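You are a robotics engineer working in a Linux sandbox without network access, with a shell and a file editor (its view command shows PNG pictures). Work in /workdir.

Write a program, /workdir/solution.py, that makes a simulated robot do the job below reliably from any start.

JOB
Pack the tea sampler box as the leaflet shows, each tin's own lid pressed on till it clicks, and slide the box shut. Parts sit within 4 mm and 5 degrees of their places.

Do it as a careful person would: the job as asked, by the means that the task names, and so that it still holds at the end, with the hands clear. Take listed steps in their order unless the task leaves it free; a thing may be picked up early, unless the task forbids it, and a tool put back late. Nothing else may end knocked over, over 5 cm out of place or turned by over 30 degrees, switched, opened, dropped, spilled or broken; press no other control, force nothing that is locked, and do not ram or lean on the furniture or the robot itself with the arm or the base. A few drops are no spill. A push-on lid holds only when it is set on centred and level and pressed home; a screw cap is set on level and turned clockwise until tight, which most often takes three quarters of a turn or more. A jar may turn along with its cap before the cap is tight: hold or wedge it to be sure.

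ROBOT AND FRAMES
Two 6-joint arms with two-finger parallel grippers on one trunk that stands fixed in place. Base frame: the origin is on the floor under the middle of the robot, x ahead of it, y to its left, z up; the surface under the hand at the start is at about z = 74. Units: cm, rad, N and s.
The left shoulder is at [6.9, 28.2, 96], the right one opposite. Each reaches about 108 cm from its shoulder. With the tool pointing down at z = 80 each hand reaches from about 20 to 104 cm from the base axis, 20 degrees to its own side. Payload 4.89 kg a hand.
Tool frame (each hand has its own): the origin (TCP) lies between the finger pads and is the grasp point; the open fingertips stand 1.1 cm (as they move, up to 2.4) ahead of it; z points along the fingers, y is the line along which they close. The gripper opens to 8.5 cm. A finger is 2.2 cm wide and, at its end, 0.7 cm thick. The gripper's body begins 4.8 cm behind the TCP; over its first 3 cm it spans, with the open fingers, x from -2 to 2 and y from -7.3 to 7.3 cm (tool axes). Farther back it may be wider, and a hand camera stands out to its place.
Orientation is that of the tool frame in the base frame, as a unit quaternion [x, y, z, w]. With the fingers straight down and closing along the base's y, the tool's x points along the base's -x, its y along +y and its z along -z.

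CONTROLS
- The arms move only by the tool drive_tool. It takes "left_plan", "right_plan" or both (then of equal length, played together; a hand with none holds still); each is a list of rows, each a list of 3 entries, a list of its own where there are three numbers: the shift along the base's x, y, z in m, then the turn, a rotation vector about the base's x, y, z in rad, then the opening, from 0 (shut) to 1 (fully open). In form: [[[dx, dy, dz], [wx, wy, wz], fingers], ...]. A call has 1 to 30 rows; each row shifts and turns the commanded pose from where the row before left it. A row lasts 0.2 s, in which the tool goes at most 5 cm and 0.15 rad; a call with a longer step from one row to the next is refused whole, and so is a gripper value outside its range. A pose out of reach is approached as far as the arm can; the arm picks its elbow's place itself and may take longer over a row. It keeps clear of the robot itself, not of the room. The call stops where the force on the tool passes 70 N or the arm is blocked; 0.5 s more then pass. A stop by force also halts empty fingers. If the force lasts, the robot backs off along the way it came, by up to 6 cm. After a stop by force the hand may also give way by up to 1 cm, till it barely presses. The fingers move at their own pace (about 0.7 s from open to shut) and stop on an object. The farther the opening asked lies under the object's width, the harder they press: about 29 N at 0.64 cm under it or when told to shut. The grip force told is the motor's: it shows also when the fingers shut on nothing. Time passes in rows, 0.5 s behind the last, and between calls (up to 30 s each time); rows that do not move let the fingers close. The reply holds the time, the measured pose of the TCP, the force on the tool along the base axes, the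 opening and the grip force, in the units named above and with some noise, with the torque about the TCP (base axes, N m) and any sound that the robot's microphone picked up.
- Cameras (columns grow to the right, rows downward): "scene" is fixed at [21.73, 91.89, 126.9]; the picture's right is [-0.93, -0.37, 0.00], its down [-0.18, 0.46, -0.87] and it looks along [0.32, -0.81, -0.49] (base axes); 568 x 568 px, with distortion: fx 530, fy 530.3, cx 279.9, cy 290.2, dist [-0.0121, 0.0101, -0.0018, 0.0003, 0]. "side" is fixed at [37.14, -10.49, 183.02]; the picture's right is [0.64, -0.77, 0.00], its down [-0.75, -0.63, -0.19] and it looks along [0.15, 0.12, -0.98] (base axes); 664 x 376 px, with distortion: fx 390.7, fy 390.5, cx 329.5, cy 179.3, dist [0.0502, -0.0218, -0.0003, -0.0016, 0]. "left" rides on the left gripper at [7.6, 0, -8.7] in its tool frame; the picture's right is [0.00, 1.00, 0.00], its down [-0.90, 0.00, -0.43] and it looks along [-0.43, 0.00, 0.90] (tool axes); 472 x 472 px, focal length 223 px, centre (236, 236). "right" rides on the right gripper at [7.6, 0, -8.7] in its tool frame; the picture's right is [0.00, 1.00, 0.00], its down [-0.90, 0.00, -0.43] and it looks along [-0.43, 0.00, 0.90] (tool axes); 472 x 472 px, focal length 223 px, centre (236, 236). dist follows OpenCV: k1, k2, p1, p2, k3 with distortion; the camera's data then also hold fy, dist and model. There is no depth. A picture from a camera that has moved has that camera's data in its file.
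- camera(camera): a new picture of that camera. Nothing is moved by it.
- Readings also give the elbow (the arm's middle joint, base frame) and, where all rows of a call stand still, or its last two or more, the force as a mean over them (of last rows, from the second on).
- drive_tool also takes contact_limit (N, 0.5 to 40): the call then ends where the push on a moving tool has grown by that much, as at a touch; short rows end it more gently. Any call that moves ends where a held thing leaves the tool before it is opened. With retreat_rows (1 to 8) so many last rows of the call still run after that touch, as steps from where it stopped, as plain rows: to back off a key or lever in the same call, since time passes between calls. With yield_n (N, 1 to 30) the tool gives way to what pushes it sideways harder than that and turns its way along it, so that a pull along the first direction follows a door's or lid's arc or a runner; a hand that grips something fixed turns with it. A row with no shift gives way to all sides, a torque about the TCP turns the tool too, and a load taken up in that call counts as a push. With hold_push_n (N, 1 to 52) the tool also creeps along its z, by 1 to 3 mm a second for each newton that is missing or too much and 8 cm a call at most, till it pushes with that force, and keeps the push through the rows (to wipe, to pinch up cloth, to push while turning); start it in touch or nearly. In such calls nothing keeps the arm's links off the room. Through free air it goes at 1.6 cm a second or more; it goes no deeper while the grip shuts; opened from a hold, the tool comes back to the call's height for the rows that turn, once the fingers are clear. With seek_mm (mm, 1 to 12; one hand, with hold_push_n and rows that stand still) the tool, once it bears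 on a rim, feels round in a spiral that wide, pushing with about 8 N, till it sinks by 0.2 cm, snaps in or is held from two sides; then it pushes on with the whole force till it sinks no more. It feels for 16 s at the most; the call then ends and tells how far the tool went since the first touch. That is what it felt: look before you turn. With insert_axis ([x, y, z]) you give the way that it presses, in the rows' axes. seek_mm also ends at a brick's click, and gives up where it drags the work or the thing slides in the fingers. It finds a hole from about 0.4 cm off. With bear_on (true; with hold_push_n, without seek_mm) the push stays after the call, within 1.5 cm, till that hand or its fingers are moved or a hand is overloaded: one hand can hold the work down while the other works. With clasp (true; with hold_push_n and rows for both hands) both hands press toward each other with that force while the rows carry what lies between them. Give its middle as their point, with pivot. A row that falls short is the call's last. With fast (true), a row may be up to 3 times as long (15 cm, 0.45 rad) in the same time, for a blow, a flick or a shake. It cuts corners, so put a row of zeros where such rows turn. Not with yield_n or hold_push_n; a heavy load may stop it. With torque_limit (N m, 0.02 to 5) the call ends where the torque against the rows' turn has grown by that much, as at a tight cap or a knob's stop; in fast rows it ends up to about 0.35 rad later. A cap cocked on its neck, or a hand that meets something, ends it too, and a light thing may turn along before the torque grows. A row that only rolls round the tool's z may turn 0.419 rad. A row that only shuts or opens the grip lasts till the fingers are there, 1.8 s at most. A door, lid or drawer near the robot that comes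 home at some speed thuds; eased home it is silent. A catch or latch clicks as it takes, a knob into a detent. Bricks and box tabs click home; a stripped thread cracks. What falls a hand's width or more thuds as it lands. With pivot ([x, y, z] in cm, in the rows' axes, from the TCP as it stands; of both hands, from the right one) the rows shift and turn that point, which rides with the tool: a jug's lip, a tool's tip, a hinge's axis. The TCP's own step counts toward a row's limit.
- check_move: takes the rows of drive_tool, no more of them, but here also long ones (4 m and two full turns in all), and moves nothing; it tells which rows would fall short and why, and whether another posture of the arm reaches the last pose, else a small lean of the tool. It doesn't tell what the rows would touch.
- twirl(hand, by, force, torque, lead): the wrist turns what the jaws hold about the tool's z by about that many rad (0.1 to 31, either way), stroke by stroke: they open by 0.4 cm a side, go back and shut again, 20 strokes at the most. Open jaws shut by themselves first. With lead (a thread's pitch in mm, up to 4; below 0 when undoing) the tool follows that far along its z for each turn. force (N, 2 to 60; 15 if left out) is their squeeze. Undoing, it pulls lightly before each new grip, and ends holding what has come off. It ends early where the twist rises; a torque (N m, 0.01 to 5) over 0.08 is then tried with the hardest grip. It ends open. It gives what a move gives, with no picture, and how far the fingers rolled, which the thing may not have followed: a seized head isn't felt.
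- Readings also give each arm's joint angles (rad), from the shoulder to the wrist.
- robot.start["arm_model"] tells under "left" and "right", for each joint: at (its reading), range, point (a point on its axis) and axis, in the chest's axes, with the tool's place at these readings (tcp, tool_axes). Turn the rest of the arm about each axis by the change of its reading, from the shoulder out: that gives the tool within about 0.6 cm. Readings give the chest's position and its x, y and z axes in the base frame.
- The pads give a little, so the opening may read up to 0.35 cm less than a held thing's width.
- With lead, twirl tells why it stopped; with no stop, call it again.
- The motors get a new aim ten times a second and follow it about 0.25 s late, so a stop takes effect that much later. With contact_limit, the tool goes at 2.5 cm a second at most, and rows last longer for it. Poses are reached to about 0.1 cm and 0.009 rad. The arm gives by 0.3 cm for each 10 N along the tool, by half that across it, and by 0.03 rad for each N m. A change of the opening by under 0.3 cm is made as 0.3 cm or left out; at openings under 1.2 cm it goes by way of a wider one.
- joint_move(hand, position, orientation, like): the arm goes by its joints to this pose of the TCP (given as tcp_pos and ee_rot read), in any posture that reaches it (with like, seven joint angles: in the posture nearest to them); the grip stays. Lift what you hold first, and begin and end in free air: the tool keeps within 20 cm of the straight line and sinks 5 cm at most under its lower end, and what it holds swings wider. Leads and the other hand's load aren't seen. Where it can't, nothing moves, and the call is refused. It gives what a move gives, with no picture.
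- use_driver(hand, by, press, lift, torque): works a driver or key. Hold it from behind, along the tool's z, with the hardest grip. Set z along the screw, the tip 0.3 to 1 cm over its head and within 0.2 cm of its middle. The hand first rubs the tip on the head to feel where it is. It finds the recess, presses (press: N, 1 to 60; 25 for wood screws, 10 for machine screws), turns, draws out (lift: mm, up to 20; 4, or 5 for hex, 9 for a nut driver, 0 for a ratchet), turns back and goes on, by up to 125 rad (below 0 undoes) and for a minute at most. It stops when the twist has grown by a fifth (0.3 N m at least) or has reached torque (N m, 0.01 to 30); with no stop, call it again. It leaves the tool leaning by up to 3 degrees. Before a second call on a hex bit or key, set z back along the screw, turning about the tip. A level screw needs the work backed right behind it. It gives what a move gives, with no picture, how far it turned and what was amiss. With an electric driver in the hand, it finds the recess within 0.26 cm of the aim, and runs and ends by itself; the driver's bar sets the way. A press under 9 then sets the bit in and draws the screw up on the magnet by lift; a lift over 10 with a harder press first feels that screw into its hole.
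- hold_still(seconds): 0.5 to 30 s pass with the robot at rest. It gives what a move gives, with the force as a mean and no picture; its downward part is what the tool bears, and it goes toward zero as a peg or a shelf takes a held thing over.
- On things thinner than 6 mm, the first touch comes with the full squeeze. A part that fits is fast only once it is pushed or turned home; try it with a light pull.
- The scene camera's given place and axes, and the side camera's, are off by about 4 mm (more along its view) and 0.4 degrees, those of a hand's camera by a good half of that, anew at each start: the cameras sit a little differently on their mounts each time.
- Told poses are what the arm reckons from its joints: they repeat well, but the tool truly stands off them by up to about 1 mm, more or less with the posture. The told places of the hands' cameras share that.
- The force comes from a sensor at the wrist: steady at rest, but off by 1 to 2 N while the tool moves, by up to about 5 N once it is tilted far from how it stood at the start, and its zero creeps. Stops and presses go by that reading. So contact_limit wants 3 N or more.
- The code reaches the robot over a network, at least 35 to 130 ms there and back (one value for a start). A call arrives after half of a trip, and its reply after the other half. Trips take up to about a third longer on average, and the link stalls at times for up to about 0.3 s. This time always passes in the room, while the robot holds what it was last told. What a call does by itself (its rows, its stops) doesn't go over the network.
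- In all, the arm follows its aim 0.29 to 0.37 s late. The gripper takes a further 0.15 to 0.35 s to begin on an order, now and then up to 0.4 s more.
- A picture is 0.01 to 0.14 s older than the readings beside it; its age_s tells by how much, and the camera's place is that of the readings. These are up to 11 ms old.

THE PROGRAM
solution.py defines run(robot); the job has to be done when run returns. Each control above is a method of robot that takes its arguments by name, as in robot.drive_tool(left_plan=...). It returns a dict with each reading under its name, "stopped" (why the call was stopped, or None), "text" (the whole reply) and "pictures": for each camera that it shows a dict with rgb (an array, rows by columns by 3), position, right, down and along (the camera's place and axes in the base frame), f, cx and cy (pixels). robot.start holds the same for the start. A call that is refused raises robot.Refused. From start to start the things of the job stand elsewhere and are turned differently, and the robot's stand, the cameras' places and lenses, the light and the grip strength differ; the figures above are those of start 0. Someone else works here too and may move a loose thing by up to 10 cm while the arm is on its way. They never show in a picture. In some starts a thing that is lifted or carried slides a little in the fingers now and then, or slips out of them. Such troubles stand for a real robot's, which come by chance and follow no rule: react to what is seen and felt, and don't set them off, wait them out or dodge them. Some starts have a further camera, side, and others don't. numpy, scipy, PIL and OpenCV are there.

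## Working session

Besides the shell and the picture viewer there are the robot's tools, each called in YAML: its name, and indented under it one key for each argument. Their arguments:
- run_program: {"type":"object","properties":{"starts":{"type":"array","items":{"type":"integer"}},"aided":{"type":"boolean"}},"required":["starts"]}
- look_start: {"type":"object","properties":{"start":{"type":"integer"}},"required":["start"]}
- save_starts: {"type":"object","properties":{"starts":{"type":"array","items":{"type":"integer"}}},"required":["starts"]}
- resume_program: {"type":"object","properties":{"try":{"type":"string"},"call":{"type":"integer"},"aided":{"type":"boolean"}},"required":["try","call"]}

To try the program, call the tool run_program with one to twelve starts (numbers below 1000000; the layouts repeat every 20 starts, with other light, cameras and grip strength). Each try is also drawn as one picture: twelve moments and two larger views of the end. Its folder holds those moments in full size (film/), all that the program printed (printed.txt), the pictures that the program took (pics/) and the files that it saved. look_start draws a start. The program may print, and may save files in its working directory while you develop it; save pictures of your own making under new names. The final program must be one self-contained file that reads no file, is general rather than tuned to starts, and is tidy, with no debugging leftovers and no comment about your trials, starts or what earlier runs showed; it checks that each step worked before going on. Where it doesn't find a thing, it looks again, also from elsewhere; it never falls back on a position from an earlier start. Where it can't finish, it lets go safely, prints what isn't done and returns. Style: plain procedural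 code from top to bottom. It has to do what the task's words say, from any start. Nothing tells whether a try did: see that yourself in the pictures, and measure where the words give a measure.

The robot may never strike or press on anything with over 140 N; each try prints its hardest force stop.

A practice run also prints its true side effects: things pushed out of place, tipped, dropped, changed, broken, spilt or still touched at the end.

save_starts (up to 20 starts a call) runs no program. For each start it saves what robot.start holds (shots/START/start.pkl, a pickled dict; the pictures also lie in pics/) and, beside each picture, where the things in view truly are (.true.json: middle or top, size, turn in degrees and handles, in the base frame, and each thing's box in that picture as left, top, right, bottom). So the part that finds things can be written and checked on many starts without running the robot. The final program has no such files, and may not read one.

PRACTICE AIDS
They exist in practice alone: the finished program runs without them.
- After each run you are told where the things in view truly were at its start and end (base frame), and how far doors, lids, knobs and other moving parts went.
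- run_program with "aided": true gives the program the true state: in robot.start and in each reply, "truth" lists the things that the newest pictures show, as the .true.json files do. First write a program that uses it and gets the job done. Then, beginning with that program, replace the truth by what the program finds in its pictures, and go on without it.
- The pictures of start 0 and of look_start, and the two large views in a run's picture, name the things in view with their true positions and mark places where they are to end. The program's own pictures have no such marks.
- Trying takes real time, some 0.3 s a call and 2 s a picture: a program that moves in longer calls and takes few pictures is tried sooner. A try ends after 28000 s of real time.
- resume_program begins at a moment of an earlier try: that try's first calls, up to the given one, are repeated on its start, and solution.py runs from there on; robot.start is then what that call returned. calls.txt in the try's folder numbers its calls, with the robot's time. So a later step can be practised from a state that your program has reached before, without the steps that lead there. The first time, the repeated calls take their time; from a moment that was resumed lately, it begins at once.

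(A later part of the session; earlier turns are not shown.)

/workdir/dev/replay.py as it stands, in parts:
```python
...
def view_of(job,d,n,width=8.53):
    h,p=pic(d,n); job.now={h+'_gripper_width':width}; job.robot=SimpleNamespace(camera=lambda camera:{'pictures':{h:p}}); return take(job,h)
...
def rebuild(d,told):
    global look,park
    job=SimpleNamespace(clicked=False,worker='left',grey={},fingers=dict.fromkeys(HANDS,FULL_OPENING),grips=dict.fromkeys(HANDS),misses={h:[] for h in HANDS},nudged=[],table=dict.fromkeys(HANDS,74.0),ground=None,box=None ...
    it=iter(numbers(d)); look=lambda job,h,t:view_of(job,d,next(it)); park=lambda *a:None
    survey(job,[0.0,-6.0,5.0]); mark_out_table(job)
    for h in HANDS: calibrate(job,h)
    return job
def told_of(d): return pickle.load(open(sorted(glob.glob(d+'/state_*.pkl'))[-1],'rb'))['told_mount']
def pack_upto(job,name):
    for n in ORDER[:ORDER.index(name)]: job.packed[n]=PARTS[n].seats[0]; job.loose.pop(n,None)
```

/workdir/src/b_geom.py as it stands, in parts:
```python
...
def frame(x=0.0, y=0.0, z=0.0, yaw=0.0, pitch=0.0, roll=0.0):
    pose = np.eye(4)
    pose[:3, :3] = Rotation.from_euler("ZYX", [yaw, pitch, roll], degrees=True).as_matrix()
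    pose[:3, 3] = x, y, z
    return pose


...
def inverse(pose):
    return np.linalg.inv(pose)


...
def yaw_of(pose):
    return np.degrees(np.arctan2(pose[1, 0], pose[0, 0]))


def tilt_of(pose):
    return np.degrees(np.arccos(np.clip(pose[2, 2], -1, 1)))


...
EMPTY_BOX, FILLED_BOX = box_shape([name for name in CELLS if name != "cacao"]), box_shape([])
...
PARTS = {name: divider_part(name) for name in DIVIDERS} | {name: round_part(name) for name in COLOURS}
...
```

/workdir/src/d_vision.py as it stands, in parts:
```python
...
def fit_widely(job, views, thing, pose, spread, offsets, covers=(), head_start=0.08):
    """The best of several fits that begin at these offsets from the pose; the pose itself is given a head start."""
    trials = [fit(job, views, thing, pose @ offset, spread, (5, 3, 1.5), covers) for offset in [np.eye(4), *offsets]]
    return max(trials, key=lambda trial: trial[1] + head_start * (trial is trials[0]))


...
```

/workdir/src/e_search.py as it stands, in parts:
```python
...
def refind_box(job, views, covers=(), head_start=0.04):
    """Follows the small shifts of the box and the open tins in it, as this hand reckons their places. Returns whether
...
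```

View /workdir/v/a.png

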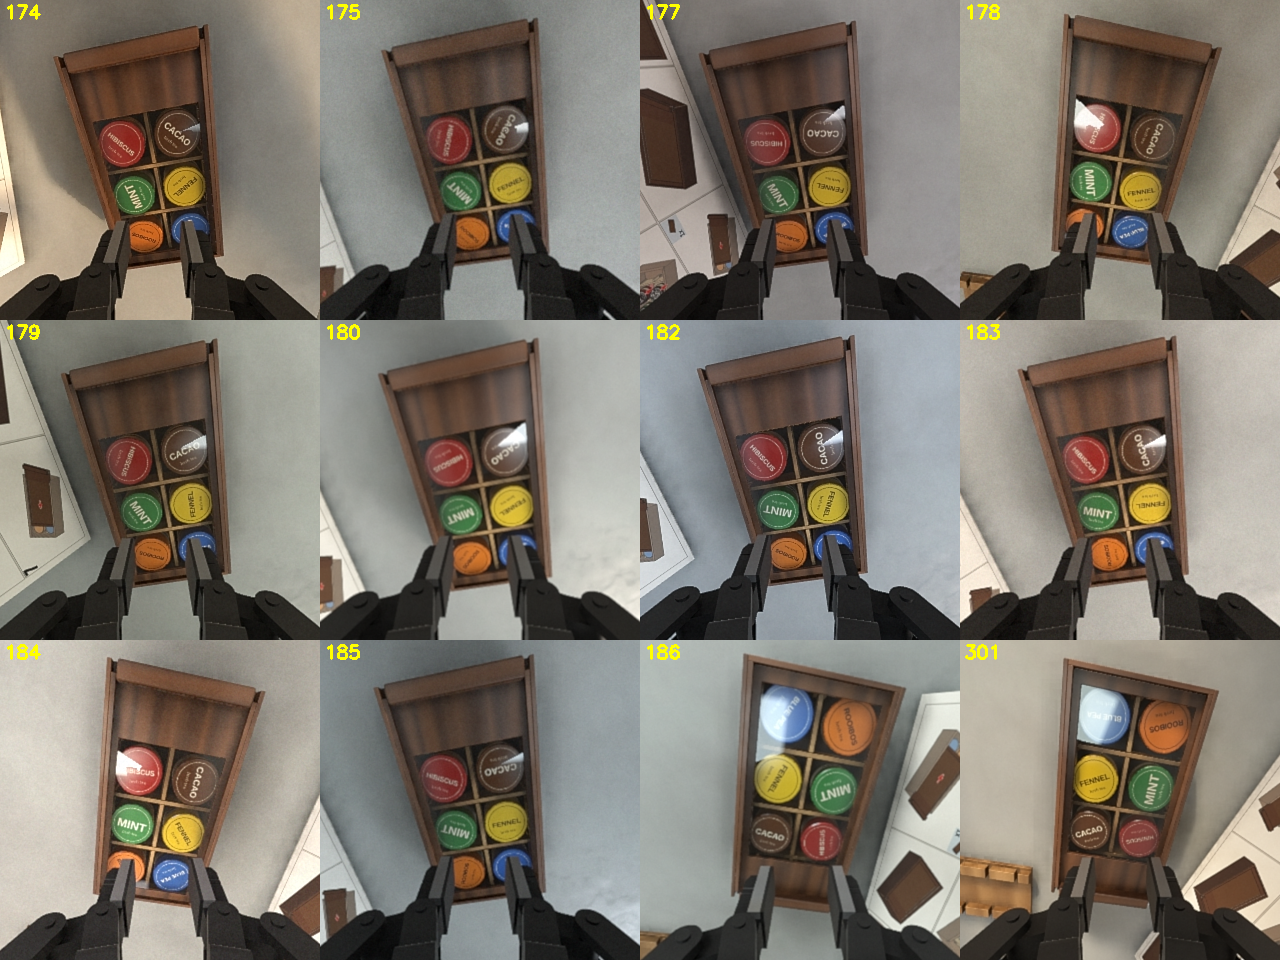

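```bash
cd /workdir && head -5 runs/093_start182/calls.txt | cut -c1-300; wc -l runs/093_start182/calls.txt; grep -n "contact_limit.: 35\|contact_limit=35\|35.0" runs/093_start182/calls.txt | cut -c1-260; cat dev/trace.py; cat build.sh; sed -n 60,140p src/c_arm.py
```

```text
1 2.5 s drive_tool
2 4.1 s drive_tool
3 5.0 s drive_tool
4 5.1 s camera
5 7.0 s drive_tool
589 runs/093_start182/calls.txt
289:289 435.0 s camera
363:363 535.0 s camera


# ================= development tracing (not part of the final program)
import pickle, sys, time, base64, zlib, traceback
np.set_printoptions(precision=2, suppress=True, linewidth=200)
DEV = SimpleNamespace(calls=0, job=None, fits=[], drops={}, log=[], finds=[], armed=None, truth=None, tries=8, go_on=False, most=1400)
def say(*a): DEV.log.append(' '.join(map(str, a)))
class Counting:
    def __init__(s, r): s.r = r; s.start = r.start; s.Refused = r.Refused
    def __getattr__(s, k):
        f = getattr(s.r, k)
        def g(**kw):
            j = DEV.job
            if k == 'check_move':
                DEV.calls += 1; out = f(**kw); say('  check', list(kw)[0], out['text'][-120:].replace('\n', ' ')); return out
            DEV.calls += 1
            if DEV.calls > DEV.most: raise KeyboardInterrupt('too many calls')
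            h = 'left' if 'left_plan' in kw or kw.get('hand') == 'left' else 'right'
            cut = None
            if k == 'drive_tool' and DEV.armed and j.grips[h] and 'contact_limit' not in kw and len(kw[h + '_plan']) > 5:
                rows = kw[h + '_plan']; cut = max(1, min(len(rows) - 1, int(DEV.armed * len(rows)) - 2)); DEV.armed = None
                j.fingers[h] = j.grips[h].width + 0.7
                rows = (rows + [[[0, 0, 0], [0, 0, 0], 0]] * 3)[:min(30, cut + 4)]
                kw[h + '_plan'] = rows[:cut] + [[a, b, j.fingers[h] / FULL_OPENING] for a, b, _ in rows[cut:]]
            out = f(**kw)
            if k == 'camera': DEV.truth = out.get('truth')
            if cut: out['stopped'] = 'TEST DROP: the held thing left the tool'
            if k != 'camera':
                lim = kw.get('contact_limit')
                if getattr(DEV, 'joints', False) or 'short' in out['text'] or 'reach' in out['text']: say(f"  #{DEV.calls} {h[0]} JOINTS {np.degrees(out[h + '_joint angles']).round()} tcp {np.array(out[h + '_tcp_pos'])} z {Rotation.from_quat(out[h + '_ee_rot']).as_matrix()[:, 2]} x {Rotation.from_quat(out[h + '_ee_rot']).as_matrix()[:, 0]}", ' '.join(l for l in out['text'].split('\n') if 'short' in l or 'reach' in l)[:250])
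                if lim or out['stopped'] or out.get('heard'):
                    p = np.array(out[h + '_tcp_pos']); q = apply(inverse(j.box), p) if j and j.box is not None else p
                    say(f"  #{DEV.calls} {h[0]} lim {lim} box{q} F{np.array(out[h + '_ft_force'])} w{out[h + '_gripper_width']} {(out['stopped'] or '').replace('the force on the tool changed by as much as was asked', 'TOUCH').replace('stopped in ', '').split('; the commanded')[0][:200]} {out.get('heard') or ''}")
            return out
        return g
_begin = begin
def begin(robot):
    if hasattr(DEV, 'chance'):
        rng = np.random.default_rng(int(np.asarray(robot.start['pictures']['left']['rgb']).sum()))
        DEV.drops = {n: [float(rng.uniform(*DEV.span))] for n in ORDER if rng.uniform() < DEV.chance.get(PARTS[n].kind, 0)}
    DEV.job = _begin(Counting(robot)); return DEV.job
_take = take
def take(job, hand):
    v = _take(job, hand); v.call = DEV.calls; v.truth = DEV.truth
    if v.truth: true_places(v.truth)
    return v
DEV.told = {}
def true_places(truth):
    b = next((t for t in truth if t['name'] == 'sampler box'), None)
    if b is None: return
    B = inverse(frame(*b['centre'][:2], 74, b['yaw'])); out = []
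    for t in truth:
        p = apply(B, t['centre']); n = t['name']
        if n == 'sampler box' or abs(p[0]) > 12 or abs(p[1]) > 7 or p[2] > 6.5: continue
        if n[:-4] in CELLS: g = CELLS[n[:-4]]
        elif n == 'long divider': g = (LONG_SEAT, 0)
        elif n == 'short divider': g = (min(SHORT_SEATS, key=lambda s: abs(s - p[0])), 0); n += str(g[0])
        elif n == 'caddy scoop': g = (9.2, 0)
        elif n == 'sliding lid': g = (.2, 0)
        else: continue
        d = np.r_[p[:2] - g, p[2]]
        if n not in DEV.told or np.abs(DEV.told[n] - d).max() > 0.12:
            DEV.told[n] = d; out.append(f"{n} ({d[0]:.2f} {d[1]:.2f} z{d[2]:.1f} t{t['tilt']}" + (f" y{wrap(t['yaw'] - b['yaw']):.0f})" if n[:-4] not in CELLS else ")"))
        DEV.last = getattr(DEV, 'last', {}); DEV.last[n] = (d, t['tilt'])
    if out: say(f"  #{DEV.calls} TRUE", '; '.join(out))
def _name(th):
    return next((k for k, v in globals().items() if v is th), 'other')
def _logged(fn):
    def g(job, views, thing, pose, *a, **k):
        p, s = fn(job, views, thing, pose, *a, **k); who = sys._getframe(1).f_code.co_name
        if who not in ('fit_widely', 'best_fit', 'weigh', '<listcomp>') and not (who == 'look_over' and fn is _fit):
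            d = twist(pose, p); d[3:] *= 57.3
            for v in views: DEV.fits.append((v.call, v.hand, _name(thing), pose, p, s, v.width, job.mount[v.hand], job.told_mount[v.hand]))
            say(f"  #{views[-1].call} {who} {_name(thing)} {s:.2f} {d}")
        return p, s
    return g
_fit = fit; fit = _logged(fit); fit_widely = _logged(fit_widely)
def _state(job): return {k: v for k, v in vars(job).items() if k not in ('robot', 'now')}
def _traced(name):
    f = globals()[name]
    def g(job, *a, **k):
        words = [x for x in a if isinstance(x, (str, int, float))]
        if name in STEPS_SAVED:
            pickle.dump(_state(job), open(f'state_{DEV.calls}.pkl', 'wb')); say(f"#{DEV.calls} t={job.now['clock']:.0f} {name} {words}")
        if name == 'find_askew':
            pickle.dump((_state(job), [SimpleNamespace(**{**vars(v), 'rgb': np.uint8(np.round(v.rgb))}) for v in a[0]], a[1], a[2]), open(f'find_{DEV.calls}.pkl', 'wb'))
        if name == 'put_in' and DEV.drops.get(a[0].name): DEV.armed = DEV.drops[a[0].name].pop(0)
        t = time.time()
        try: out = f(job, *a, **k)
        except (TypeError, ValueError, KeyError, AttributeError, IndexError, NameError) as e:
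            if not hasattr(e, 'told'): print(traceback.format_exc()[-400:]); e.told = 1
            raise
        except Trouble as e:
            if name == 'pack' and DEV.go_on: print('SKIPPED', a[0], e); job.loose.pop(a[0], 0); job.packed[a[0]] = PARTS[a[0]].seats[0]; return
            if not hasattr(e, 'told'): say(f"  #{DEV.calls} TROUBLE in {name}: {e}"); e.told = 1
            raise
        if name == 'find_askew': say(f"  #{DEV.calls} found {time.time() - t:.0f}s", None if out[1] is None else f"{out[0]:.2f} base{apply(out[1], PARTS[a[1]].middle)} box{apply(inverse(job.box) @ out[1], PARTS[a[1]].middle)} tilt {tilt_of(out[1]):.0f} yaw {yaw_of(out[1]):.0f}")
        if name == 'plan_drag': say(f"  drag {time.time() - t:.0f}s", out and f"{out[0]} at box{apply(inverse(job.box), out[1][:3, 3])} by box{job.box[:3, :3].T @ out[2][:3, 3]}")
        if name == 'pinches_on' and out and sys._getframe(1).f_code.co_name != 'plan_drag': say(f"  pinches {len(out)} {time.time() - t:.0f}s", out and f"best {out[0][0]:.2f} w{out[0][2]}")
        if name == 'plan_handover': say(f"  handover {time.time() - t:.0f}s", out and f"ease {out[0][0]:.2f} w{out[0][2]} pinch at {out[0][1][:3, 3]} z {out[0][1][:3, 2]} meet {out[3][:3, 3]}")
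        if name == 'set_fingers' and job.fingers[a[0]] < out - 0.15: say(f"  #{DEV.calls} {a[0][0]} fingers {a[1]:.2f} -> {out} grip {job.now[a[0] + '_grip_force']}")
        if name == 'set_fingers' and job.fingers[a[0]] > out + 0.15: say(f"  spread {a[1]} -> {out} grip {job.now[a[0] + '_grip_force']}")
        if name == 'set_fingers' and np.linalg.norm(job.now[a[0] + '_ft_force']) > 3: say(f"  #{DEV.calls} {a[0][0]} opened {a[1]:.2f} -> {out} F{np.array(job.now[a[0] + '_ft_force'])}")
        if name == 'survey': say('  box', job.box[:3, 3], round(yaw_of(job.box), 1), 'lost', job.lost)
        if name == 'tint' and sys._getframe(1).f_code.co_name == 'check_kind': n = job.grips[a[0][0].hand].name; say('  kind', n, {k[:4]: round(float(mismatch(k, *out)), 2) for k in COLOURS if k[-3:] == n[-3:]}, round(float(out[1]), 2))
        if name == 'turn_for_lid' and out: say('  turn', out)
        return out
    globals()[name] = g
STEPS_SAVED = ['lift_lying_tin', 'survey', 'pack', 'relocate', 'make_room_for_lid', 'fetch_askew', 'insert_lid']
for _k in STEPS_SAVED + ['set_fingers', 'find_askew', 'put_in', 'fetch', 'press_cap', 'pinches_on', 'plan_handover', 'plan_drag', 'turn_for_lid', 'free_hands', 'tint']: _traced(_k)
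INSERTS['lid'] = insert_lid
_run = run
def run(robot):
    try:
        (resumed if 'resumed' in globals() else _run)(robot)
    except BaseException:
        e = traceback.format_exc(); print(e[-40:] if 'too many calls' in e else e[-330:])
    pickle.dump(_state(DEV.job), open(f'state_{DEV.calls}.pkl', 'wb')); pickle.dump(DEV.fits, open('fits.pkl', 'wb')); open('log.txt', 'w').write('\n'.join(DEV.log) + '\n')
    print('calls', DEV.calls, 'clock', DEV.job.now['clock'])
    if hasattr(DEV, 'last'): print('off:', ' '.join(f"{n[:3]}{n[-3:]} {np.hypot(*d[:2]):.2f}" for n, (d, t) in DEV.last.items() if np.hypot(*d[:2]) > 0.25 or t > 2))
def restore(robot, blob, calls):
    job = SimpleNamespace(robot=Counting(robot), now=robot.start, **pickle.loads(zlib.decompress(base64.b64decode(blob))))
    job.nudged = getattr(job, 'nudged', [])
    DEV.job = job; DEV.calls = calls; return job
#!/bin/bash
# build.sh [dev [state.pkl|- 'python lines']]   ('-': the lines are appended at top level)
cd /workdir; cat src/*.py > solution.py
if [ "$1" = dev ]; then cat dev/trace.py >> solution.py; fi
if [ "$2" = - ]; then echo "$3" >> solution.py
elif [ -n "$2" ]; then python3 - "$2" "$3" >> solution.py <<'PY'
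import sys,base64,zlib,re,textwrap
b=base64.b64encode(zlib.compress(open(sys.argv[1],'rb').read())).decode()
print(f"def resumed(robot):\n    job = restore(robot, '{b}', {re.findall(r'state_([0-9]+)',sys.argv[1])[0]})\n"+textwrap.indent(sys.argv[2],'    '))
PY
fi
python3 -m py_compile solution.py
    for goal in goals:
        if not np.allclose(goal, poses[-1]):
            poses += stretch(hand, poses[-1], goal, step)
    return poses[1:] or poses


def rows_along(job, hand, chain):
    return {hand + "_plan": [[(shift / 100).tolist(), turn.tolist(), job.fingers[hand] / FULL_OPENING]
                             for shift, turn in map(difference, chain, chain[1:])]}


def can_come_in(job, hand, tool):
    """Asks the robot whether the hand can come to this pose along its fingers."""
    chain = way(hand, job.aim[hand], backed(tool, 11.0), np.linspace(0, 1, 12)) + [tool]
    return "every row is in reach" in job.robot.check_move(**rows_along(job, hand, chain))["text"]


def play(job, hand, poses, **options):
    """Drives a hand through the poses. Returns why it stopped, or None."""
    for first in range(0, len(poses), 30):
        chain = [job.aim[hand]] + poses[first:first + 30]
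        job.now = job.robot.drive_tool(**rows_along(job, hand, chain), **options)
        stopped = job.now["stopped"]
        job.clicked |= "snap" in str(job.now.get("heard"))
        job.aim[hand] = halted_aim(chain, tool_pose(job, hand)) if stopped else chain[-1]
        grip = job.grips[hand]
        if grip and ("left the tool" in str(stopped) or opening(job, hand) < max(grip.width - 0.5, 0.4 * grip.width)):
            job.aim[hand] = tool_pose(job, hand)
            job.grips[hand], job.loose[grip.name] = None, job.aim[hand] @ grip.pose
            raise Trouble(f"the {grip.name} slipped out of the fingers")
        if "left the tool" in str(stopped):
            ahead = first + int(np.argmin([np.linalg.norm(twist(job.aim[hand], pose)) for pose in chain[1:]]))
            return play(job, hand, route(job, hand, [poses[ahead]], 1.5) + poses[ahead + 1:], **options)
        if stopped:
            return stopped
    return None


def halted_aim(poses, reached):
    """Where on its rows the commanded pose was left by a stop."""
    fine = [a @ nudge(share * twist(a, b)) for a, b in zip(poses, poses[1:]) for share in np.linspace(0, 1, 21)]
    gaps = [np.linalg.norm(np.concatenate(difference(pose, reached)) * [1, 1, 1, 5, 5, 5]) for pose in fine]
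    return fine[int(np.argmin(gaps))] if min(gaps) < 0.3 else reached


def move(job, hand, *goals, step=4.0):
    """Through free air; the hand has to arrive."""
    for _ in range(3):
        stopped = play(job, hand, route(job, hand, goals, step))
        if stopped:
            raise Trouble(f"the {hand} hand was stopped: {stopped}")
        shift, turn = difference(tool_pose(job, hand), goals[-1])
        if np.linalg.norm(shift) < 0.3 and np.linalg.norm(turn) < 0.02:
            return
        rest(job, hand)
        job.aim[hand], goals = tool_pose(job, hand), goals[-1:]
    raise Trouble(f"the {hand} hand cannot reach its goal")


def rest(job, hand):
    play(job, hand, [job.aim[hand]])


def settle(job, hand, goal, within=0.04):
    """Ends a move in free air by taking out what the joints' dead band leaves."""
    move(job, hand, goal, step=2.0)
    for _ in range(4):
        shift = goal[:3, 3] - tool_pose(job, hand)[:3, 3]
        if np.linalg.norm(shift[:2]) < within:
            break
        play(job, hand, [frame(*(0.6 * shift)) @ job.aim[hand]])
        job.aim[hand] = frame(*(-0.3 * shift)) @ job.aim[hand]


def feel(job, hand, *goals, limit=4.0, step=0.4):
    """Moves gently until it touches something. Returns how far it then is from the last goal, else zero."""
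    if play(job, hand, route(job, hand, goals, step), contact_limit=limit):
        return float(np.linalg.norm(tool_pose(job, hand)[:3, 3] - goals[-1][:3, 3]))
    return 0.0
```

```bash
cd /workdir && cat dev/replay.py; cat /tmp/rb181.py; grep -n "ORDER" src/a_head.py src/b_geom.py | head
```

```text
# rebuilds the job of a clean run from its pictures
exec(open('/workdir/dev/off.py').read())
def pic(d,n):
    f=glob.glob(f'{d}/pics/{n:03d}_*.png')[0] if isinstance(n,int) else f'{d}/pics/{n}.png'
    p=json.load(open(f[:-4]+'.json')); p['rgb']=cv2.imread(f)[:,:,::-1].copy(); return f[:-4].split('_')[-1],p
def view_of(job,d,n,width=8.53):
    h,p=pic(d,n); job.now={h+'_gripper_width':width}; job.robot=SimpleNamespace(camera=lambda camera:{'pictures':{h:p}}); return take(job,h)
def numbers(d): return sorted(n for n in (int(os.path.basename(f).split('_')[0]) for f in glob.glob(d+'/pics/*.png')) if n)
def rebuild(d,told):
    global look,park
    job=SimpleNamespace(clicked=False,worker='left',grey={},fingers=dict.fromkeys(HANDS,FULL_OPENING),grips=dict.fromkeys(HANDS),misses={h:[] for h in HANDS},nudged=[],table=dict.fromkeys(HANDS,74.0),ground=None,box=None,rack=None,leaflet=None,loose=dict.fromkeys(ORDER),lost=set(ORDER),packed={},told_mount=dict(told),mount=dict(told))
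    it=iter(numbers(d)); look=lambda job,h,t:view_of(job,d,next(it)); park=lambda *a:None
    survey(job,[0.0,-6.0,5.0]); mark_out_table(job)
    for h in HANDS: calibrate(job,h)
    return job
def told_of(d): return pickle.load(open(sorted(glob.glob(d+'/state_*.pkl'))[-1],'rb'))['told_mount']
def pack_upto(job,name):
    for n in ORDER[:ORDER.index(name)]: job.packed[n]=PARTS[n].seats[0]; job.loose.pop(n,None)
exec(open('/workdir/dev/replay.py').read())
d='runs/090_start181'
job=rebuild(d,told_of('runs/068_start230'))
pack_upto(job,'scoop')
job.box=frame(73.6,-16.2,job.table['right'],-73)
V=[view_of(job,d,n,5.2) for n in (536,539)]
print(refind_box(job,V),job.box[:3,3],job.loose['scoop'][:3,3],yaw_of(job.loose['scoop']))
job.worker='right'
pickle.dump({k:v for k,v in vars(job).items() if k not in('robot','now')},open(d+'/state_500.pkl','wb'))
src/a_head.py:49:ORDER = (*DIVIDERS, *COLOURS, "scoop", "sliding lid")
```

```bash
cd /workdir && sed -n 25,75p src/a_head.py; ls runs/093_start182/pics | grep png | tr '\n' ' '; python3 - <<'EOF'
import glob,cv2,numpy as np,os
fs=[f for f in sorted(glob.glob('runs/093_start182/pics/*.png')) if 300<int(os.path.basename(f)[:3])<450]
ims=[]
for f in fs:
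    im=cv2.resize(cv2.imread(f),(200,200)); cv2.putText(im,os.path.basename(f)[:5],(2,18),0,0.6,(0,255,255),2); ims.append(im)
while len(ims)%7: ims.append(np.zeros((200,200,3),np.uint8))
cv2.imwrite('v/a.png',np.vstack([np.hstack(ims[i:i+7]) for i in range(0,len(ims),7)]))
EOF
```

```text
# The box's frame lies on the table under its middle; x points to the end where the lid slides in.
FLOOR, LEDGE, RIM, BOX_END = 0.6, 5.2, 6.2, 11.7
LONG_SEAT, SHORT_SEATS, SCOOP_SEAT, LID_SEAT = -1.7, (-5.3, 0.5, 6.3), 9.2, 0.2
CELLS = {"rooibos": (-8.2, 2.9), "blue pea": (-8.2, -2.9), "mint": (-2.4, 2.9), "fennel": (-2.4, -2.9),
         "hibiscus": (3.4, 2.9), "cacao": (3.4, -2.9)}
DIVIDER_HEIGHT, LONG_HALF, SHORT_HALF, LID_HALF = 3.6, 9.15, 5.55, 11.5
TIN_HEIGHT, CAP_HEIGHT, CAP_SEAT = 3.9, 1.2, 3.63
CLEAR_HEIGHT = RIM + 1.4

# How far a packed part may be from its seat (a third more if it can't be bettered): sideways, in height, tilt and yaw.
TOLERANCES = {"long": (0.3, 0.3, 4, 3), "short": (0.3, 0.3, 4, 3), "tin": (0.65, 0.3, 4, 180),
              "cap": (0.4, 0.65, 12, 180), "scoop": (0.3, 0.3, 5, 3.5), "lid": (0.25, 0.3, 3, 3)}

# How much the fingers open to let go of a part in the box, and the room they want round them, if need be less and less.
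RELEASES = {"long": 1.2, "short": 1.2, "tin": 0.45, "cap": 0.36, "scoop": 0.52, "lid": 0.45}
CLEARANCES = (0.02, -0.15, -0.35)

# Colours as log(red / green) and log(blue / green), with the table as grey. A tin is known by its tea.
COLOURS = {"rooibos tin": (0.48, -0.21), "blue pea tin": (-0.03, 0.12), "mint tin": (-0.09, -0.34),
           "fennel tin": (0.03, -0.34), "hibiscus tin": (0.42, 0.13), "cacao tin": (0.21, -0.09),
           "rooibos cap": (0.55, -0.92), "blue pea cap": (-0.5, 0.54), "mint cap": (-0.48, -0.4),
           "fennel cap": (0.14, -1.27), "hibiscus cap": (0.95, -0.05), "cacao cap": (0.33, -0.24)}
LIGHT_WOOD, DARK_WOOD = (0.24, -0.35), (0.22, -0.13)
DIVIDERS = ("long divider", "first short divider", "second short divider", "third short divider")
ORDER = (*DIVIDERS, *COLOURS, "scoop", "sliding lid")


class Trouble(Exception):
    """A step that did not work."""


000_left.png 000_right.png 000_scene.png 000_side.png 005_left.png 008_left.png 012_left.png 015_left.png 020_right.png 023_right.png 027_right.png 030_right.png 035_left.png 039_left.png 043_left.png 046_left.png 051_right.png 055_right.png 059_right.png 062_right.png 065_right.png 076_right.png 090_right.png 094_right.png 097_right.png 107_right.png 122_right.png 125_right.png 128_right.png 137_right.png 150_right.png 153_right.png 155_right.png 166_right.png 182_right.png 186_right.png 189_left.png 197_left.png 207_left.png 210_left.png 212_left.png 220_left.png 228_left.png 231_left.png 233_left.png 243_left.png 251_left.png 254_left.png 256_left.png 265_left.png 273_left.png 276_left.png 278_left.png 287_left.png 294_left.png 297_left.png 299_left.png 307_left.png 317_left.png 320_left.png 322_left.png 330_left.png 340_left.png 343_left.png 351_left.png 361_left.png 365_left.png 368_left.png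 371_left.png 375_right.png 378_right.png 381_right.png 384_right.png 389_left.png 392_left.png 395_left.png 398_left.png 401_left.png 404_left.png 407_left.png 411_left.png 413_left.png 422_left.png 436_left.png 439_left.png 447_left.png 454_left.png 464_left.png 468_left.png 475_left.png 483_left.png 496_left.png 499_left.png 506_left.png 514_left.png 524_left.png 527_left.png 540_left.png 548_left.png 561_left.png 564_left.png 572_right.png 579_right.png 587_right.png 590_right.png 600_right.png 603_right.png 605_right.png 615_left.png 618_left.png 640_right.png 643_right.png 
```

View /workdir/v/a.png

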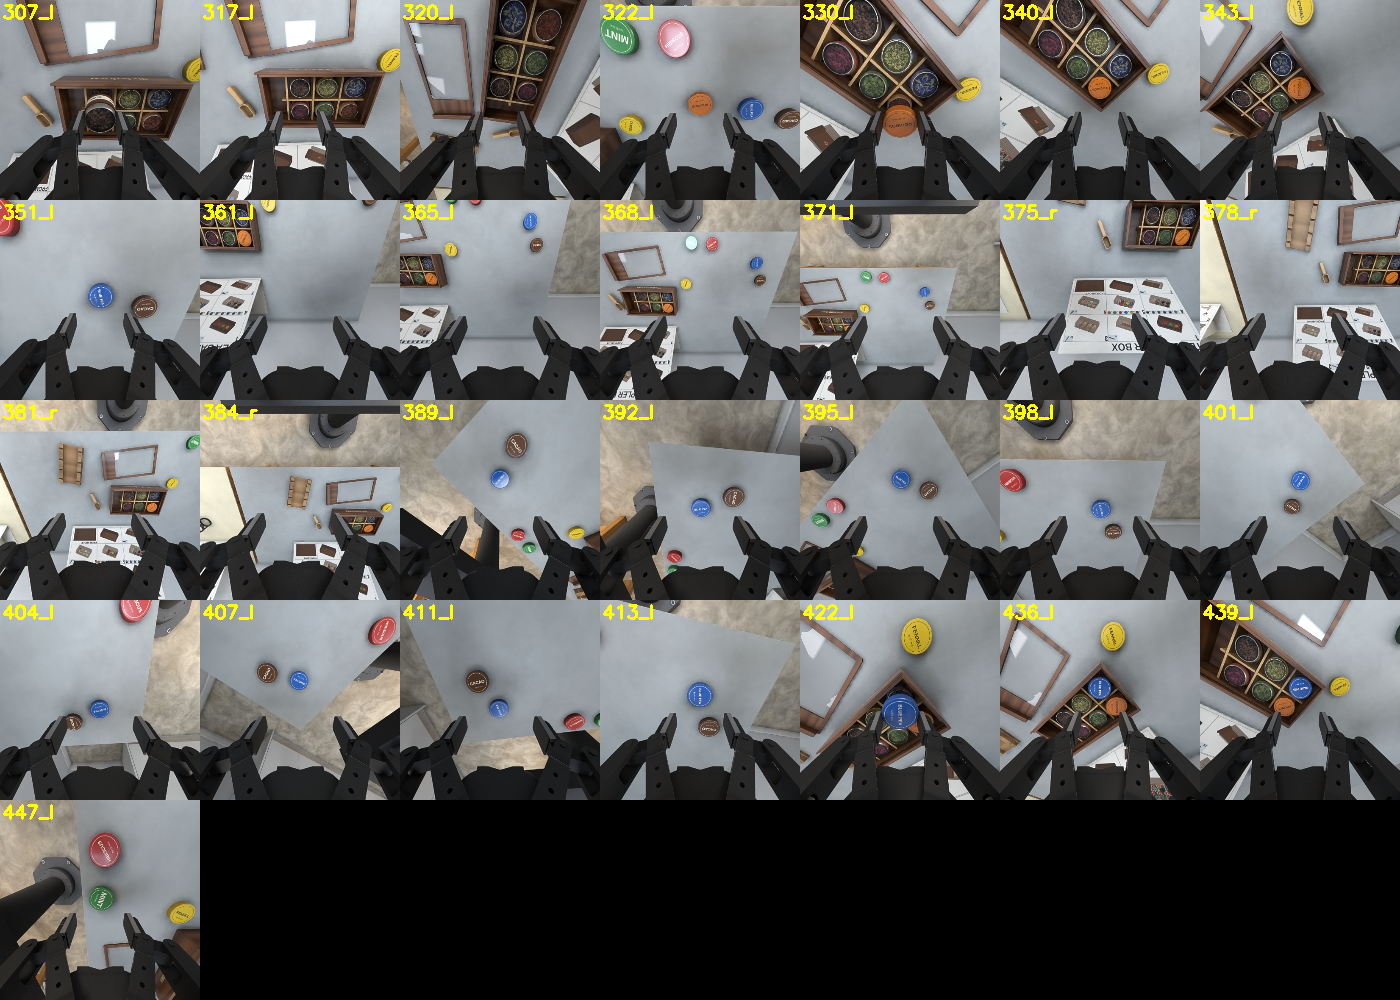

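```bash
cd /workdir && sed -n 440,520p runs/093_start182/calls.txt | tr '\n' ';'; tail -3 runs/093_start182/calls.txt; grep -c camera runs/093_start182/calls.txt; grep -c check_move runs/093_start182/calls.txt; cut -d' ' -f4 runs/093_start182/calls.txt | sort | uniq -c
```

```text
440 663.1 s drive_tool;441 664.4 s drive_tool;442 665.3 s drive_tool;443 667.2 s drive_tool;444 668.9 s drive_tool;445 670.0 s drive_tool;446 671.0 s drive_tool;447 671.0 s camera;448 674.0 s drive_tool;449 674.9 s drive_tool;450 675.0 s camera;451 677.2 s drive_tool;452 678.3 s drive_tool;453 681.8 s drive_tool;454 684.4 s drive_tool;455 686.2 s drive_tool;456 689.8 s drive_tool;457 689.9 s camera;458 692.5 s drive_tool;459 693.4 s drive_tool;460 695.0 s drive_tool;461 696.9 s drive_tool;462 702.0 s drive_tool;463 702.9 s drive_tool;464 703.0 s camera;465 704.0 s drive_tool;466 706.1 s drive_tool;467 707.7 s drive_tool;468 708.9 s drive_tool;469 710.0 s drive_tool;470 711.5 s drive_tool;471 713.1 s drive_tool;472 714.2 s drive_tool;473 715.1 s drive_tool;474 715.2 s camera;475 718.1 s drive_tool;476 719.0 s drive_tool;477 719.1 s camera;478 721.5 s drive_tool;479 722.6 s drive_tool;480 725.3 s drive_tool;481 728.3 s drive_tool;482 729.4 s drive_tool;483 731.1 s drive_tool;484 734.3 s drive_tool;485 735.4 s drive_tool;486 738.3 s drive_tool;487 740.0 s drive_tool;488 744.3 s drive_tool;489 744.4 s camera;490 746.9 s drive_tool;491 747.8 s drive_tool;492 748.7 s drive_tool;493 750.4 s drive_tool;494 752.2 s drive_tool;495 758.4 s drive_tool;496 759.2 s drive_tool;497 759.3 s camera;498 760.3 s drive_tool;499 761.1 s drive_tool;500 762.0 s drive_tool;501 764.1 s drive_tool;502 765.4 s drive_tool;503 766.5 s drive_tool;504 767.4 s drive_tool;505 769.3 s drive_tool;506 771.0 s drive_tool;507 772.1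 s drive_tool;508 773.0 s drive_tool;509 773.1 s camera;510 776.0 s drive_tool;511 776.9 s drive_tool;512 777.0 s camera;513 779.0 s drive_tool;514 780.1 s drive_tool;515 783.7 s drive_tool;516 786.4 s drive_tool;517 788.3 s drive_tool;518 792.2 s drive_tool;519 795.3 s drive_tool;520 795.4 s camera;587 913.7 s drive_tool
588 913.7 s camera
589 917.2 s drive_tool
108
0
    108 camera
    481 drive_tool
```

```bash
cd /workdir && cat > /tmp/rb182.py <<'EOF'
exec(open('/workdir/dev/replay.py').read())
d='runs/093_start182'
job=rebuild(d,told_of('runs/068_start230'))
print(job.table, job.box[:3,3], yaw_of(job.box))
pack_upto(job,'hibiscus cap')
job.box=frame(62.1,-2.9,job.table['left'],-92)
job.worker='left'
job.loose['hibiscus cap']=job.box@PARTS['hibiscus cap'].seats[0]
V=[view_of(job,d,n,5.2) for n in (524,527)]
print(refind_box(job,V),job.box[:3,3])
pose,s=fit_widely(job,V,PARTS['hibiscus cap'].seen,job.loose['hibiscus cap'],[.3,.3,.1,.01,.01,0],[frame(.3),frame(-.3),frame(y=.4),frame(y=-.4),frame(z=.5)],[(job.box,FILLED_BOX)])
print(s,(inverse(job.box)@pose)[:3,3],tilt_of(pose))
job.loose['hibiscus cap']=pose
job.lost.discard('hibiscus cap')
pickle.dump({k:v for k,v in vars(job).items() if k not in('robot','now')},open(d+'/state_477.pkl','wb'))
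ims=[cv2.resize(cv2.imread(glob.glob(f'{d}/pics/{n}_*.png')[0]),None,fx=1.4,fy=1.4) for n in (514,524,527,548,561,564)]
cv2.imwrite('v/a.png',np.vstack([np.hstack(ims[:3]),np.hstack(ims[3:])]))
EOF
python3 /tmp/rb182.py
```

```text
{'left': np.float64(73.95479097046967), 'right': np.float64(74.03296472205099)} [62.127 -3.22  74.033] -91.1031615477298
True [62.193 -3.159 73.955]
0.6956521739130435 [3.396 2.644 4.087] 0.44217126630890585
```

View /workdir/v/a.png

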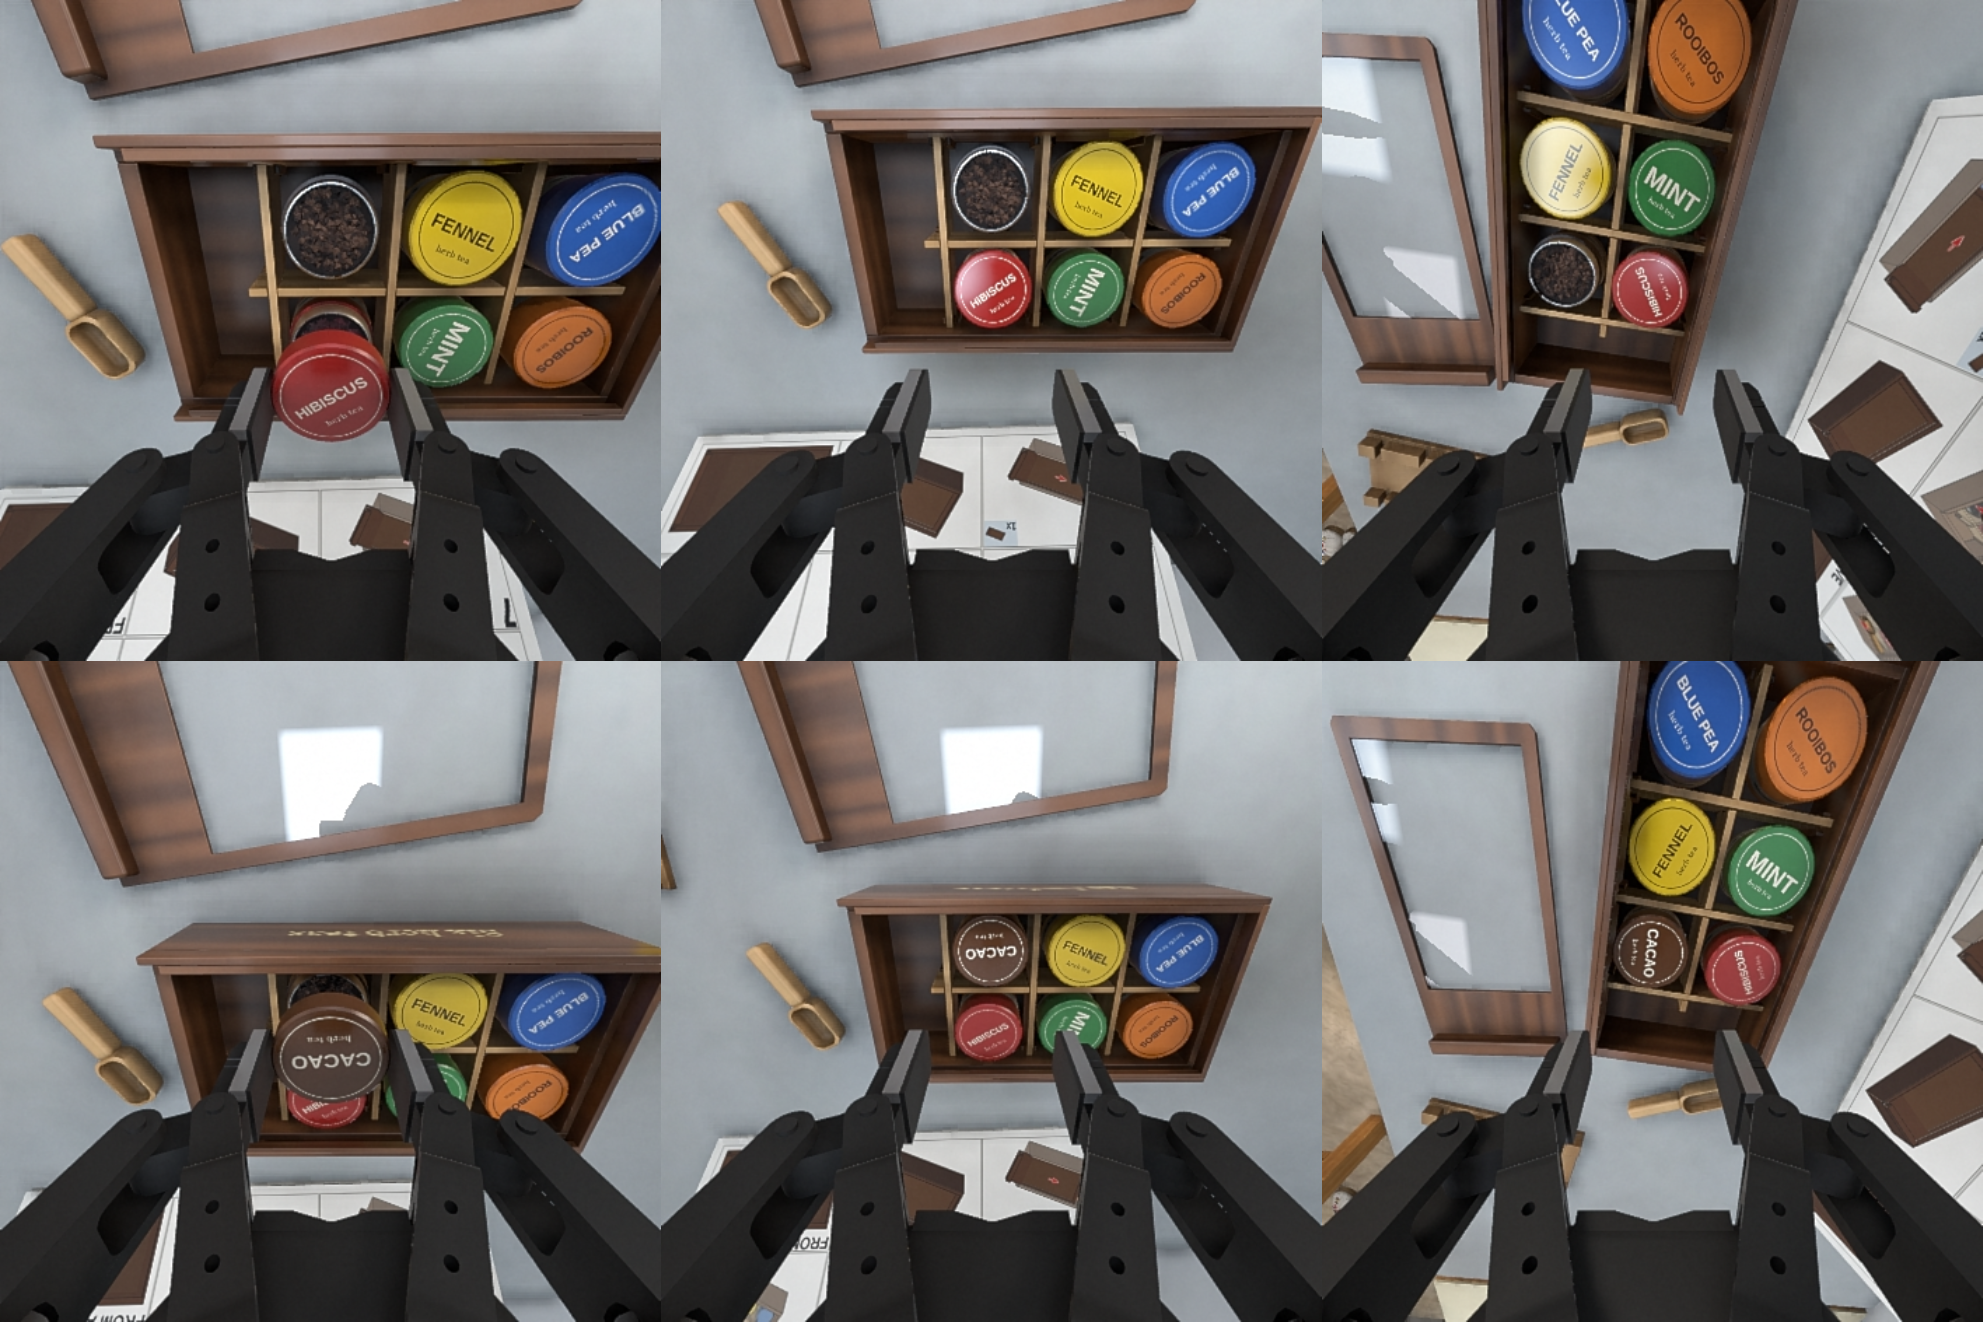

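```bash
cd /workdir && ./build.sh dev runs/093_start182/state_477.pkl "
job.aim={h:tool_pose(job,h) for h in HANDS}
for h in HANDS: job.fingers[h]=opening(job,h)
def show(t):
    out=job.robot.camera(camera='left')
    for x in out.get('truth') or []:
        if 'hibiscus' in x['name'] or 'mint' in x['name']: print(t,x['name'],x['centre'],x['tilt'])
show('before')
r=job.robot.r; f=r.drive_tool
class P:
    start=r.start; Refused=r.Refused
    def __getattr__(s,k):
        if k!='drive_tool': return getattr(r,k)
        def g(**kw):
            o=f(**kw); print(kw.get('contact_limit'),o['left_tcp_pos'],o['left_ft_force'],o['left_torque'],o.get('heard'),(o['stopped'] or '')[:40]); return o
        return g
job.robot.r=P()
print('home z',job.table['left']+CAP_SEAT+CAP_HEIGHT+tip_length(0))
press_cap(job,'hibiscus cap')
print(job.clicked)
set_fingers(job,'left',5.0)
move(job,'left',raised(job.aim['left'],5))
show('after')
"
```

```text
(no output)
```

resume_program:
  try: "093_start182"
  call: 477
  aided: true

```text
start 182: the program ran to its end; ended at 743 s after 14 calls; force stops 0; side effects: none; picture: runs/094_start182/film.png
truly, at the start (base frame, cm): sampler box middle [62.1, -3.2, 77.1], turned -91.0 degrees; long divider middle [52.8, -33.6, 76.4], turned -100.0 degrees; short divider middle [41.0, -31.5, 76.4], turned -100.0 degrees; short divider middle [44.9, -32.2, 76.4], turned -100.0 degrees; short divider middle [48.9, -32.8, 76.4], turned -100.0 degrees; rooibos tin middle [63.0, 20.2, 75.9], turned -47.0 degrees; mint tin middle [73.7, 24.8, 75.9], turned 90.0 degrees; hibiscus tin middle [74.4, 4.9, 75.9], turned 38.0 degrees; blue pea tin middle [62.1, 30.2, 75.9], turned -59.0 degrees; fennel tin middle [82.1,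 25.1, 75.9], turned -3.0 degrees; cacao tin middle [46.1, 16.7, 75.9], turned 70.0 degrees; caddy scoop middle [63.9, -22.2, 74.9], turned 115.0 degrees; sliding lid middle [46.1, -7.4, 74.9], turned -83.0 degrees; rooibos lid middle [49.4, 28.5, 74.6], turned -80.0 degrees; mint lid middle [38.2, 16.7, 74.6], turned -111.0 degrees; hibiscus lid middle [38.7, 24.7, 74.6], turned 123.0 degrees
truly, at the end (base frame, cm): sampler box middle [62.1, -3.2, 77.1], turned -91.0 degrees; long divider middle [62.2, -1.5, 76.4], turned -91.0 degrees; short divider middle [62.0, -9.5, 76.4], turned 179.0 degrees; short divider middle [62.1, -3.7, 76.4], turned 179.0 degrees; short divider middle [62.2, 2.1, 76.4], turned 179.0 degrees; rooibos tin middle [65.3, 5.1, 76.5], turned -4.0 degrees; mint tin middle [65.0, -0.9, 76.5], turned 88.0 degrees; hibiscus tin middle [65.1, -6.8, 76.5], turned 37.0 degrees; blue pea tin middle [59.6, 5.2, 76.5], turned -106.0 degrees; fennel tin middle [59.3, -0.8, 76.5], turned -4.0 degrees; cacao tin middle [59.2, -6.6, 76.5], turned 68.0 degrees; caddy scoop middle [63.9, -22.2, 74.9], turned 115.0 degrees; sliding lid middle [46.1, -7.4, 74.9], turned -83.0 degrees; rooibos lid middle [65.3, 5.1, 78.2], turned -39.0 degrees; mint lid middle [65.0, -0.9, 78.2], turned -24.0 degrees; hibiscus lid middle [65.1, -6.8, 78.4], turned 120.0 degrees
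before mint tin [65.0, -0.9, 76.5] 0
before hibiscus tin [65.0, -6.7, 76.5] 0
before mint lid [65.0, -0.9, 78.2] 0
before hibiscus lid [64.7, -6.6, 78.6] 12
home z 81.18479097046968
None [65.1, -8.16, 88.69] [-0.2, -0.7, 0.2] [0.08, 0.0, -0.04] None 
None [64.8, -6.62, 82.58] [-0.7, -0.8, 0.8] [0.09, -0.1, -0.01] None 
4.0 [64.79, -6.62, 81.76] [-1.0, -0.5, 2.3] [0.09, -0.07, -0.02] None stopped in row 12 (left hand): the force
35.0 [64.9, -6.66, 81.67] [-0.5, -1.3, 5.4] [-0.02, -0.07, -0.01] None stopped in row 12 (left hand): the force
None [64.8, -6.57, 81.81] [-0.4, -0.8, 0.8] [0.09, -0.04, -0.03] None 
4.0 [64.84, -6.6, 81.73] [-0.9, -0.5, 2.1] [0.09, -0.03, -0.02] None stopped in row 6 (left hand): the force 
40.0 [64.92, -6.68, 81.42] [-0.5, -1.0, 0.7] [0.12, -0.06, -0.03] None stopped in row 12 (left hand): the force
None [64.79, -6.6, 82.1] [-0.9, -0.7, 0.3] [0.07, -0.12, -0.04] None 
4.0 [64.84, -6.57, 81.32] [-1.0, -0.8, 1.8] [0.12, -0.11, -0.04] None stopped in row 11 (left hand): the force
None [64.82, -6.58, 86.19] [-0.6, -0.3, 0.2] [0.03, -0.08, -0.04] snap 
True
None [64.82, -6.58, 86.18] [-0.9, -0.4, 0.2] [0.03, -0.11, -0.04] None 
None [64.77, -6.58, 91.16] [-0.7, -0.7, 0.4] [0.07, -0.08, -0.04] None 
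after mint tin [65.0, -0.9, 76.5] 0
after hibiscus tin [65.1, -6.8, 76.5] 0
after mint lid [65.0, -0.9, 78.2] 0
after hibiscus lid [65.1, -6.8, 78.4] 0
calls 491 clock 742.9
```

```bash
cd /workdir && cp runs/093_start182/state_477.pkl runs/093_start182/state_487.pkl && ./build.sh dev runs/093_start182/state_487.pkl "
print('heard in this call:', robot.start.get('heard'))
job.aim={h:tool_pose(job,h) for h in HANDS}
for h in HANDS: job.fingers[h]=opening(job,h)
def show(t):
    out=job.robot.camera(camera='left')
    for x in out.get('truth') or []:
        if 'hibiscus' in x['name']: print(t,x['name'],x['centre'],x['tilt'])
show('before')
yaw=heading(job.aim['left'])
print('yaw',yaw)
set_fingers(job,'left',5.2)
goal=tool_at(65.1,-6.8,job.table['left']+CAP_SEAT+0.7+tip_length(4.6),yaw)
settle(job,'left',raised(goal,2.5))
print(feel(job,'left',goal,step=0.2))
print(set_fingers(job,'left',4.0))
show('gripped')
print(feel(job,'left',raised(job.aim['left'],1.5),limit=15.0), job.now.get('heard'), job.now['left_ft_force'])
show('lifted')
"; grep -n "holds\|cap" src/b_geom.py src/f_grip.py | head -20
```

```text
src/b_geom.py:232:         "cap": np.vstack([marks(1.6, 0, 1), marks(1.6, CAP_HEIGHT, 1), marks(2.42, 0.6, 1)]),
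src/b_geom.py:267:def part_of(kind, seen, whole, middle, holds, width, seats, spins, pinches):
src/b_geom.py:271:    return SimpleNamespace(kind=kind, seen=seen, whole=whole, middle=np.array(middle, float), holds=holds, width=width,
src/b_geom.py:293:                             "cap": (CAP_HEIGHT, (0.72, 0.45), 4.85, CAP_SEAT)}[kind]
src/b_geom.py:297:    holds = [tool_at(shift, 0, top - depth + tip_length(width), yaw) for depth in depths for yaw in yaws]
src/b_geom.py:302:        return part_of(kind, TIN, WHOLE_TIN, (0, 0, 1.55), holds, width, seats, spins, pinches)
src/b_geom.py:305:    return part_of(kind, CAP, WHOLE_CAP, (0, 0, 0.6), holds, width, seats, spins, pinches)
src/f_grip.py:42:    return seat, cost(seat) + 2.0 * (hold[2, 3] - PARTS[name].holds[0][2, 3])
src/f_grip.py:49:    for hand, hold in product(HANDS, part.holds):
src/f_grip.py:203:    holds = [(hold, best_seat(job, taker, name, hold)[1]) for hold in part.holds if hold[2, 3] == part.holds[0][2, 3]]
src/f_grip.py:204:    for pinch, (hold, cost), spin in product(pinches[:80], holds, part.spins):
src/f_grip.py:257:    """Brings what the hand holds to just above a free place on the table, turned so that it is easy to take again."""
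```

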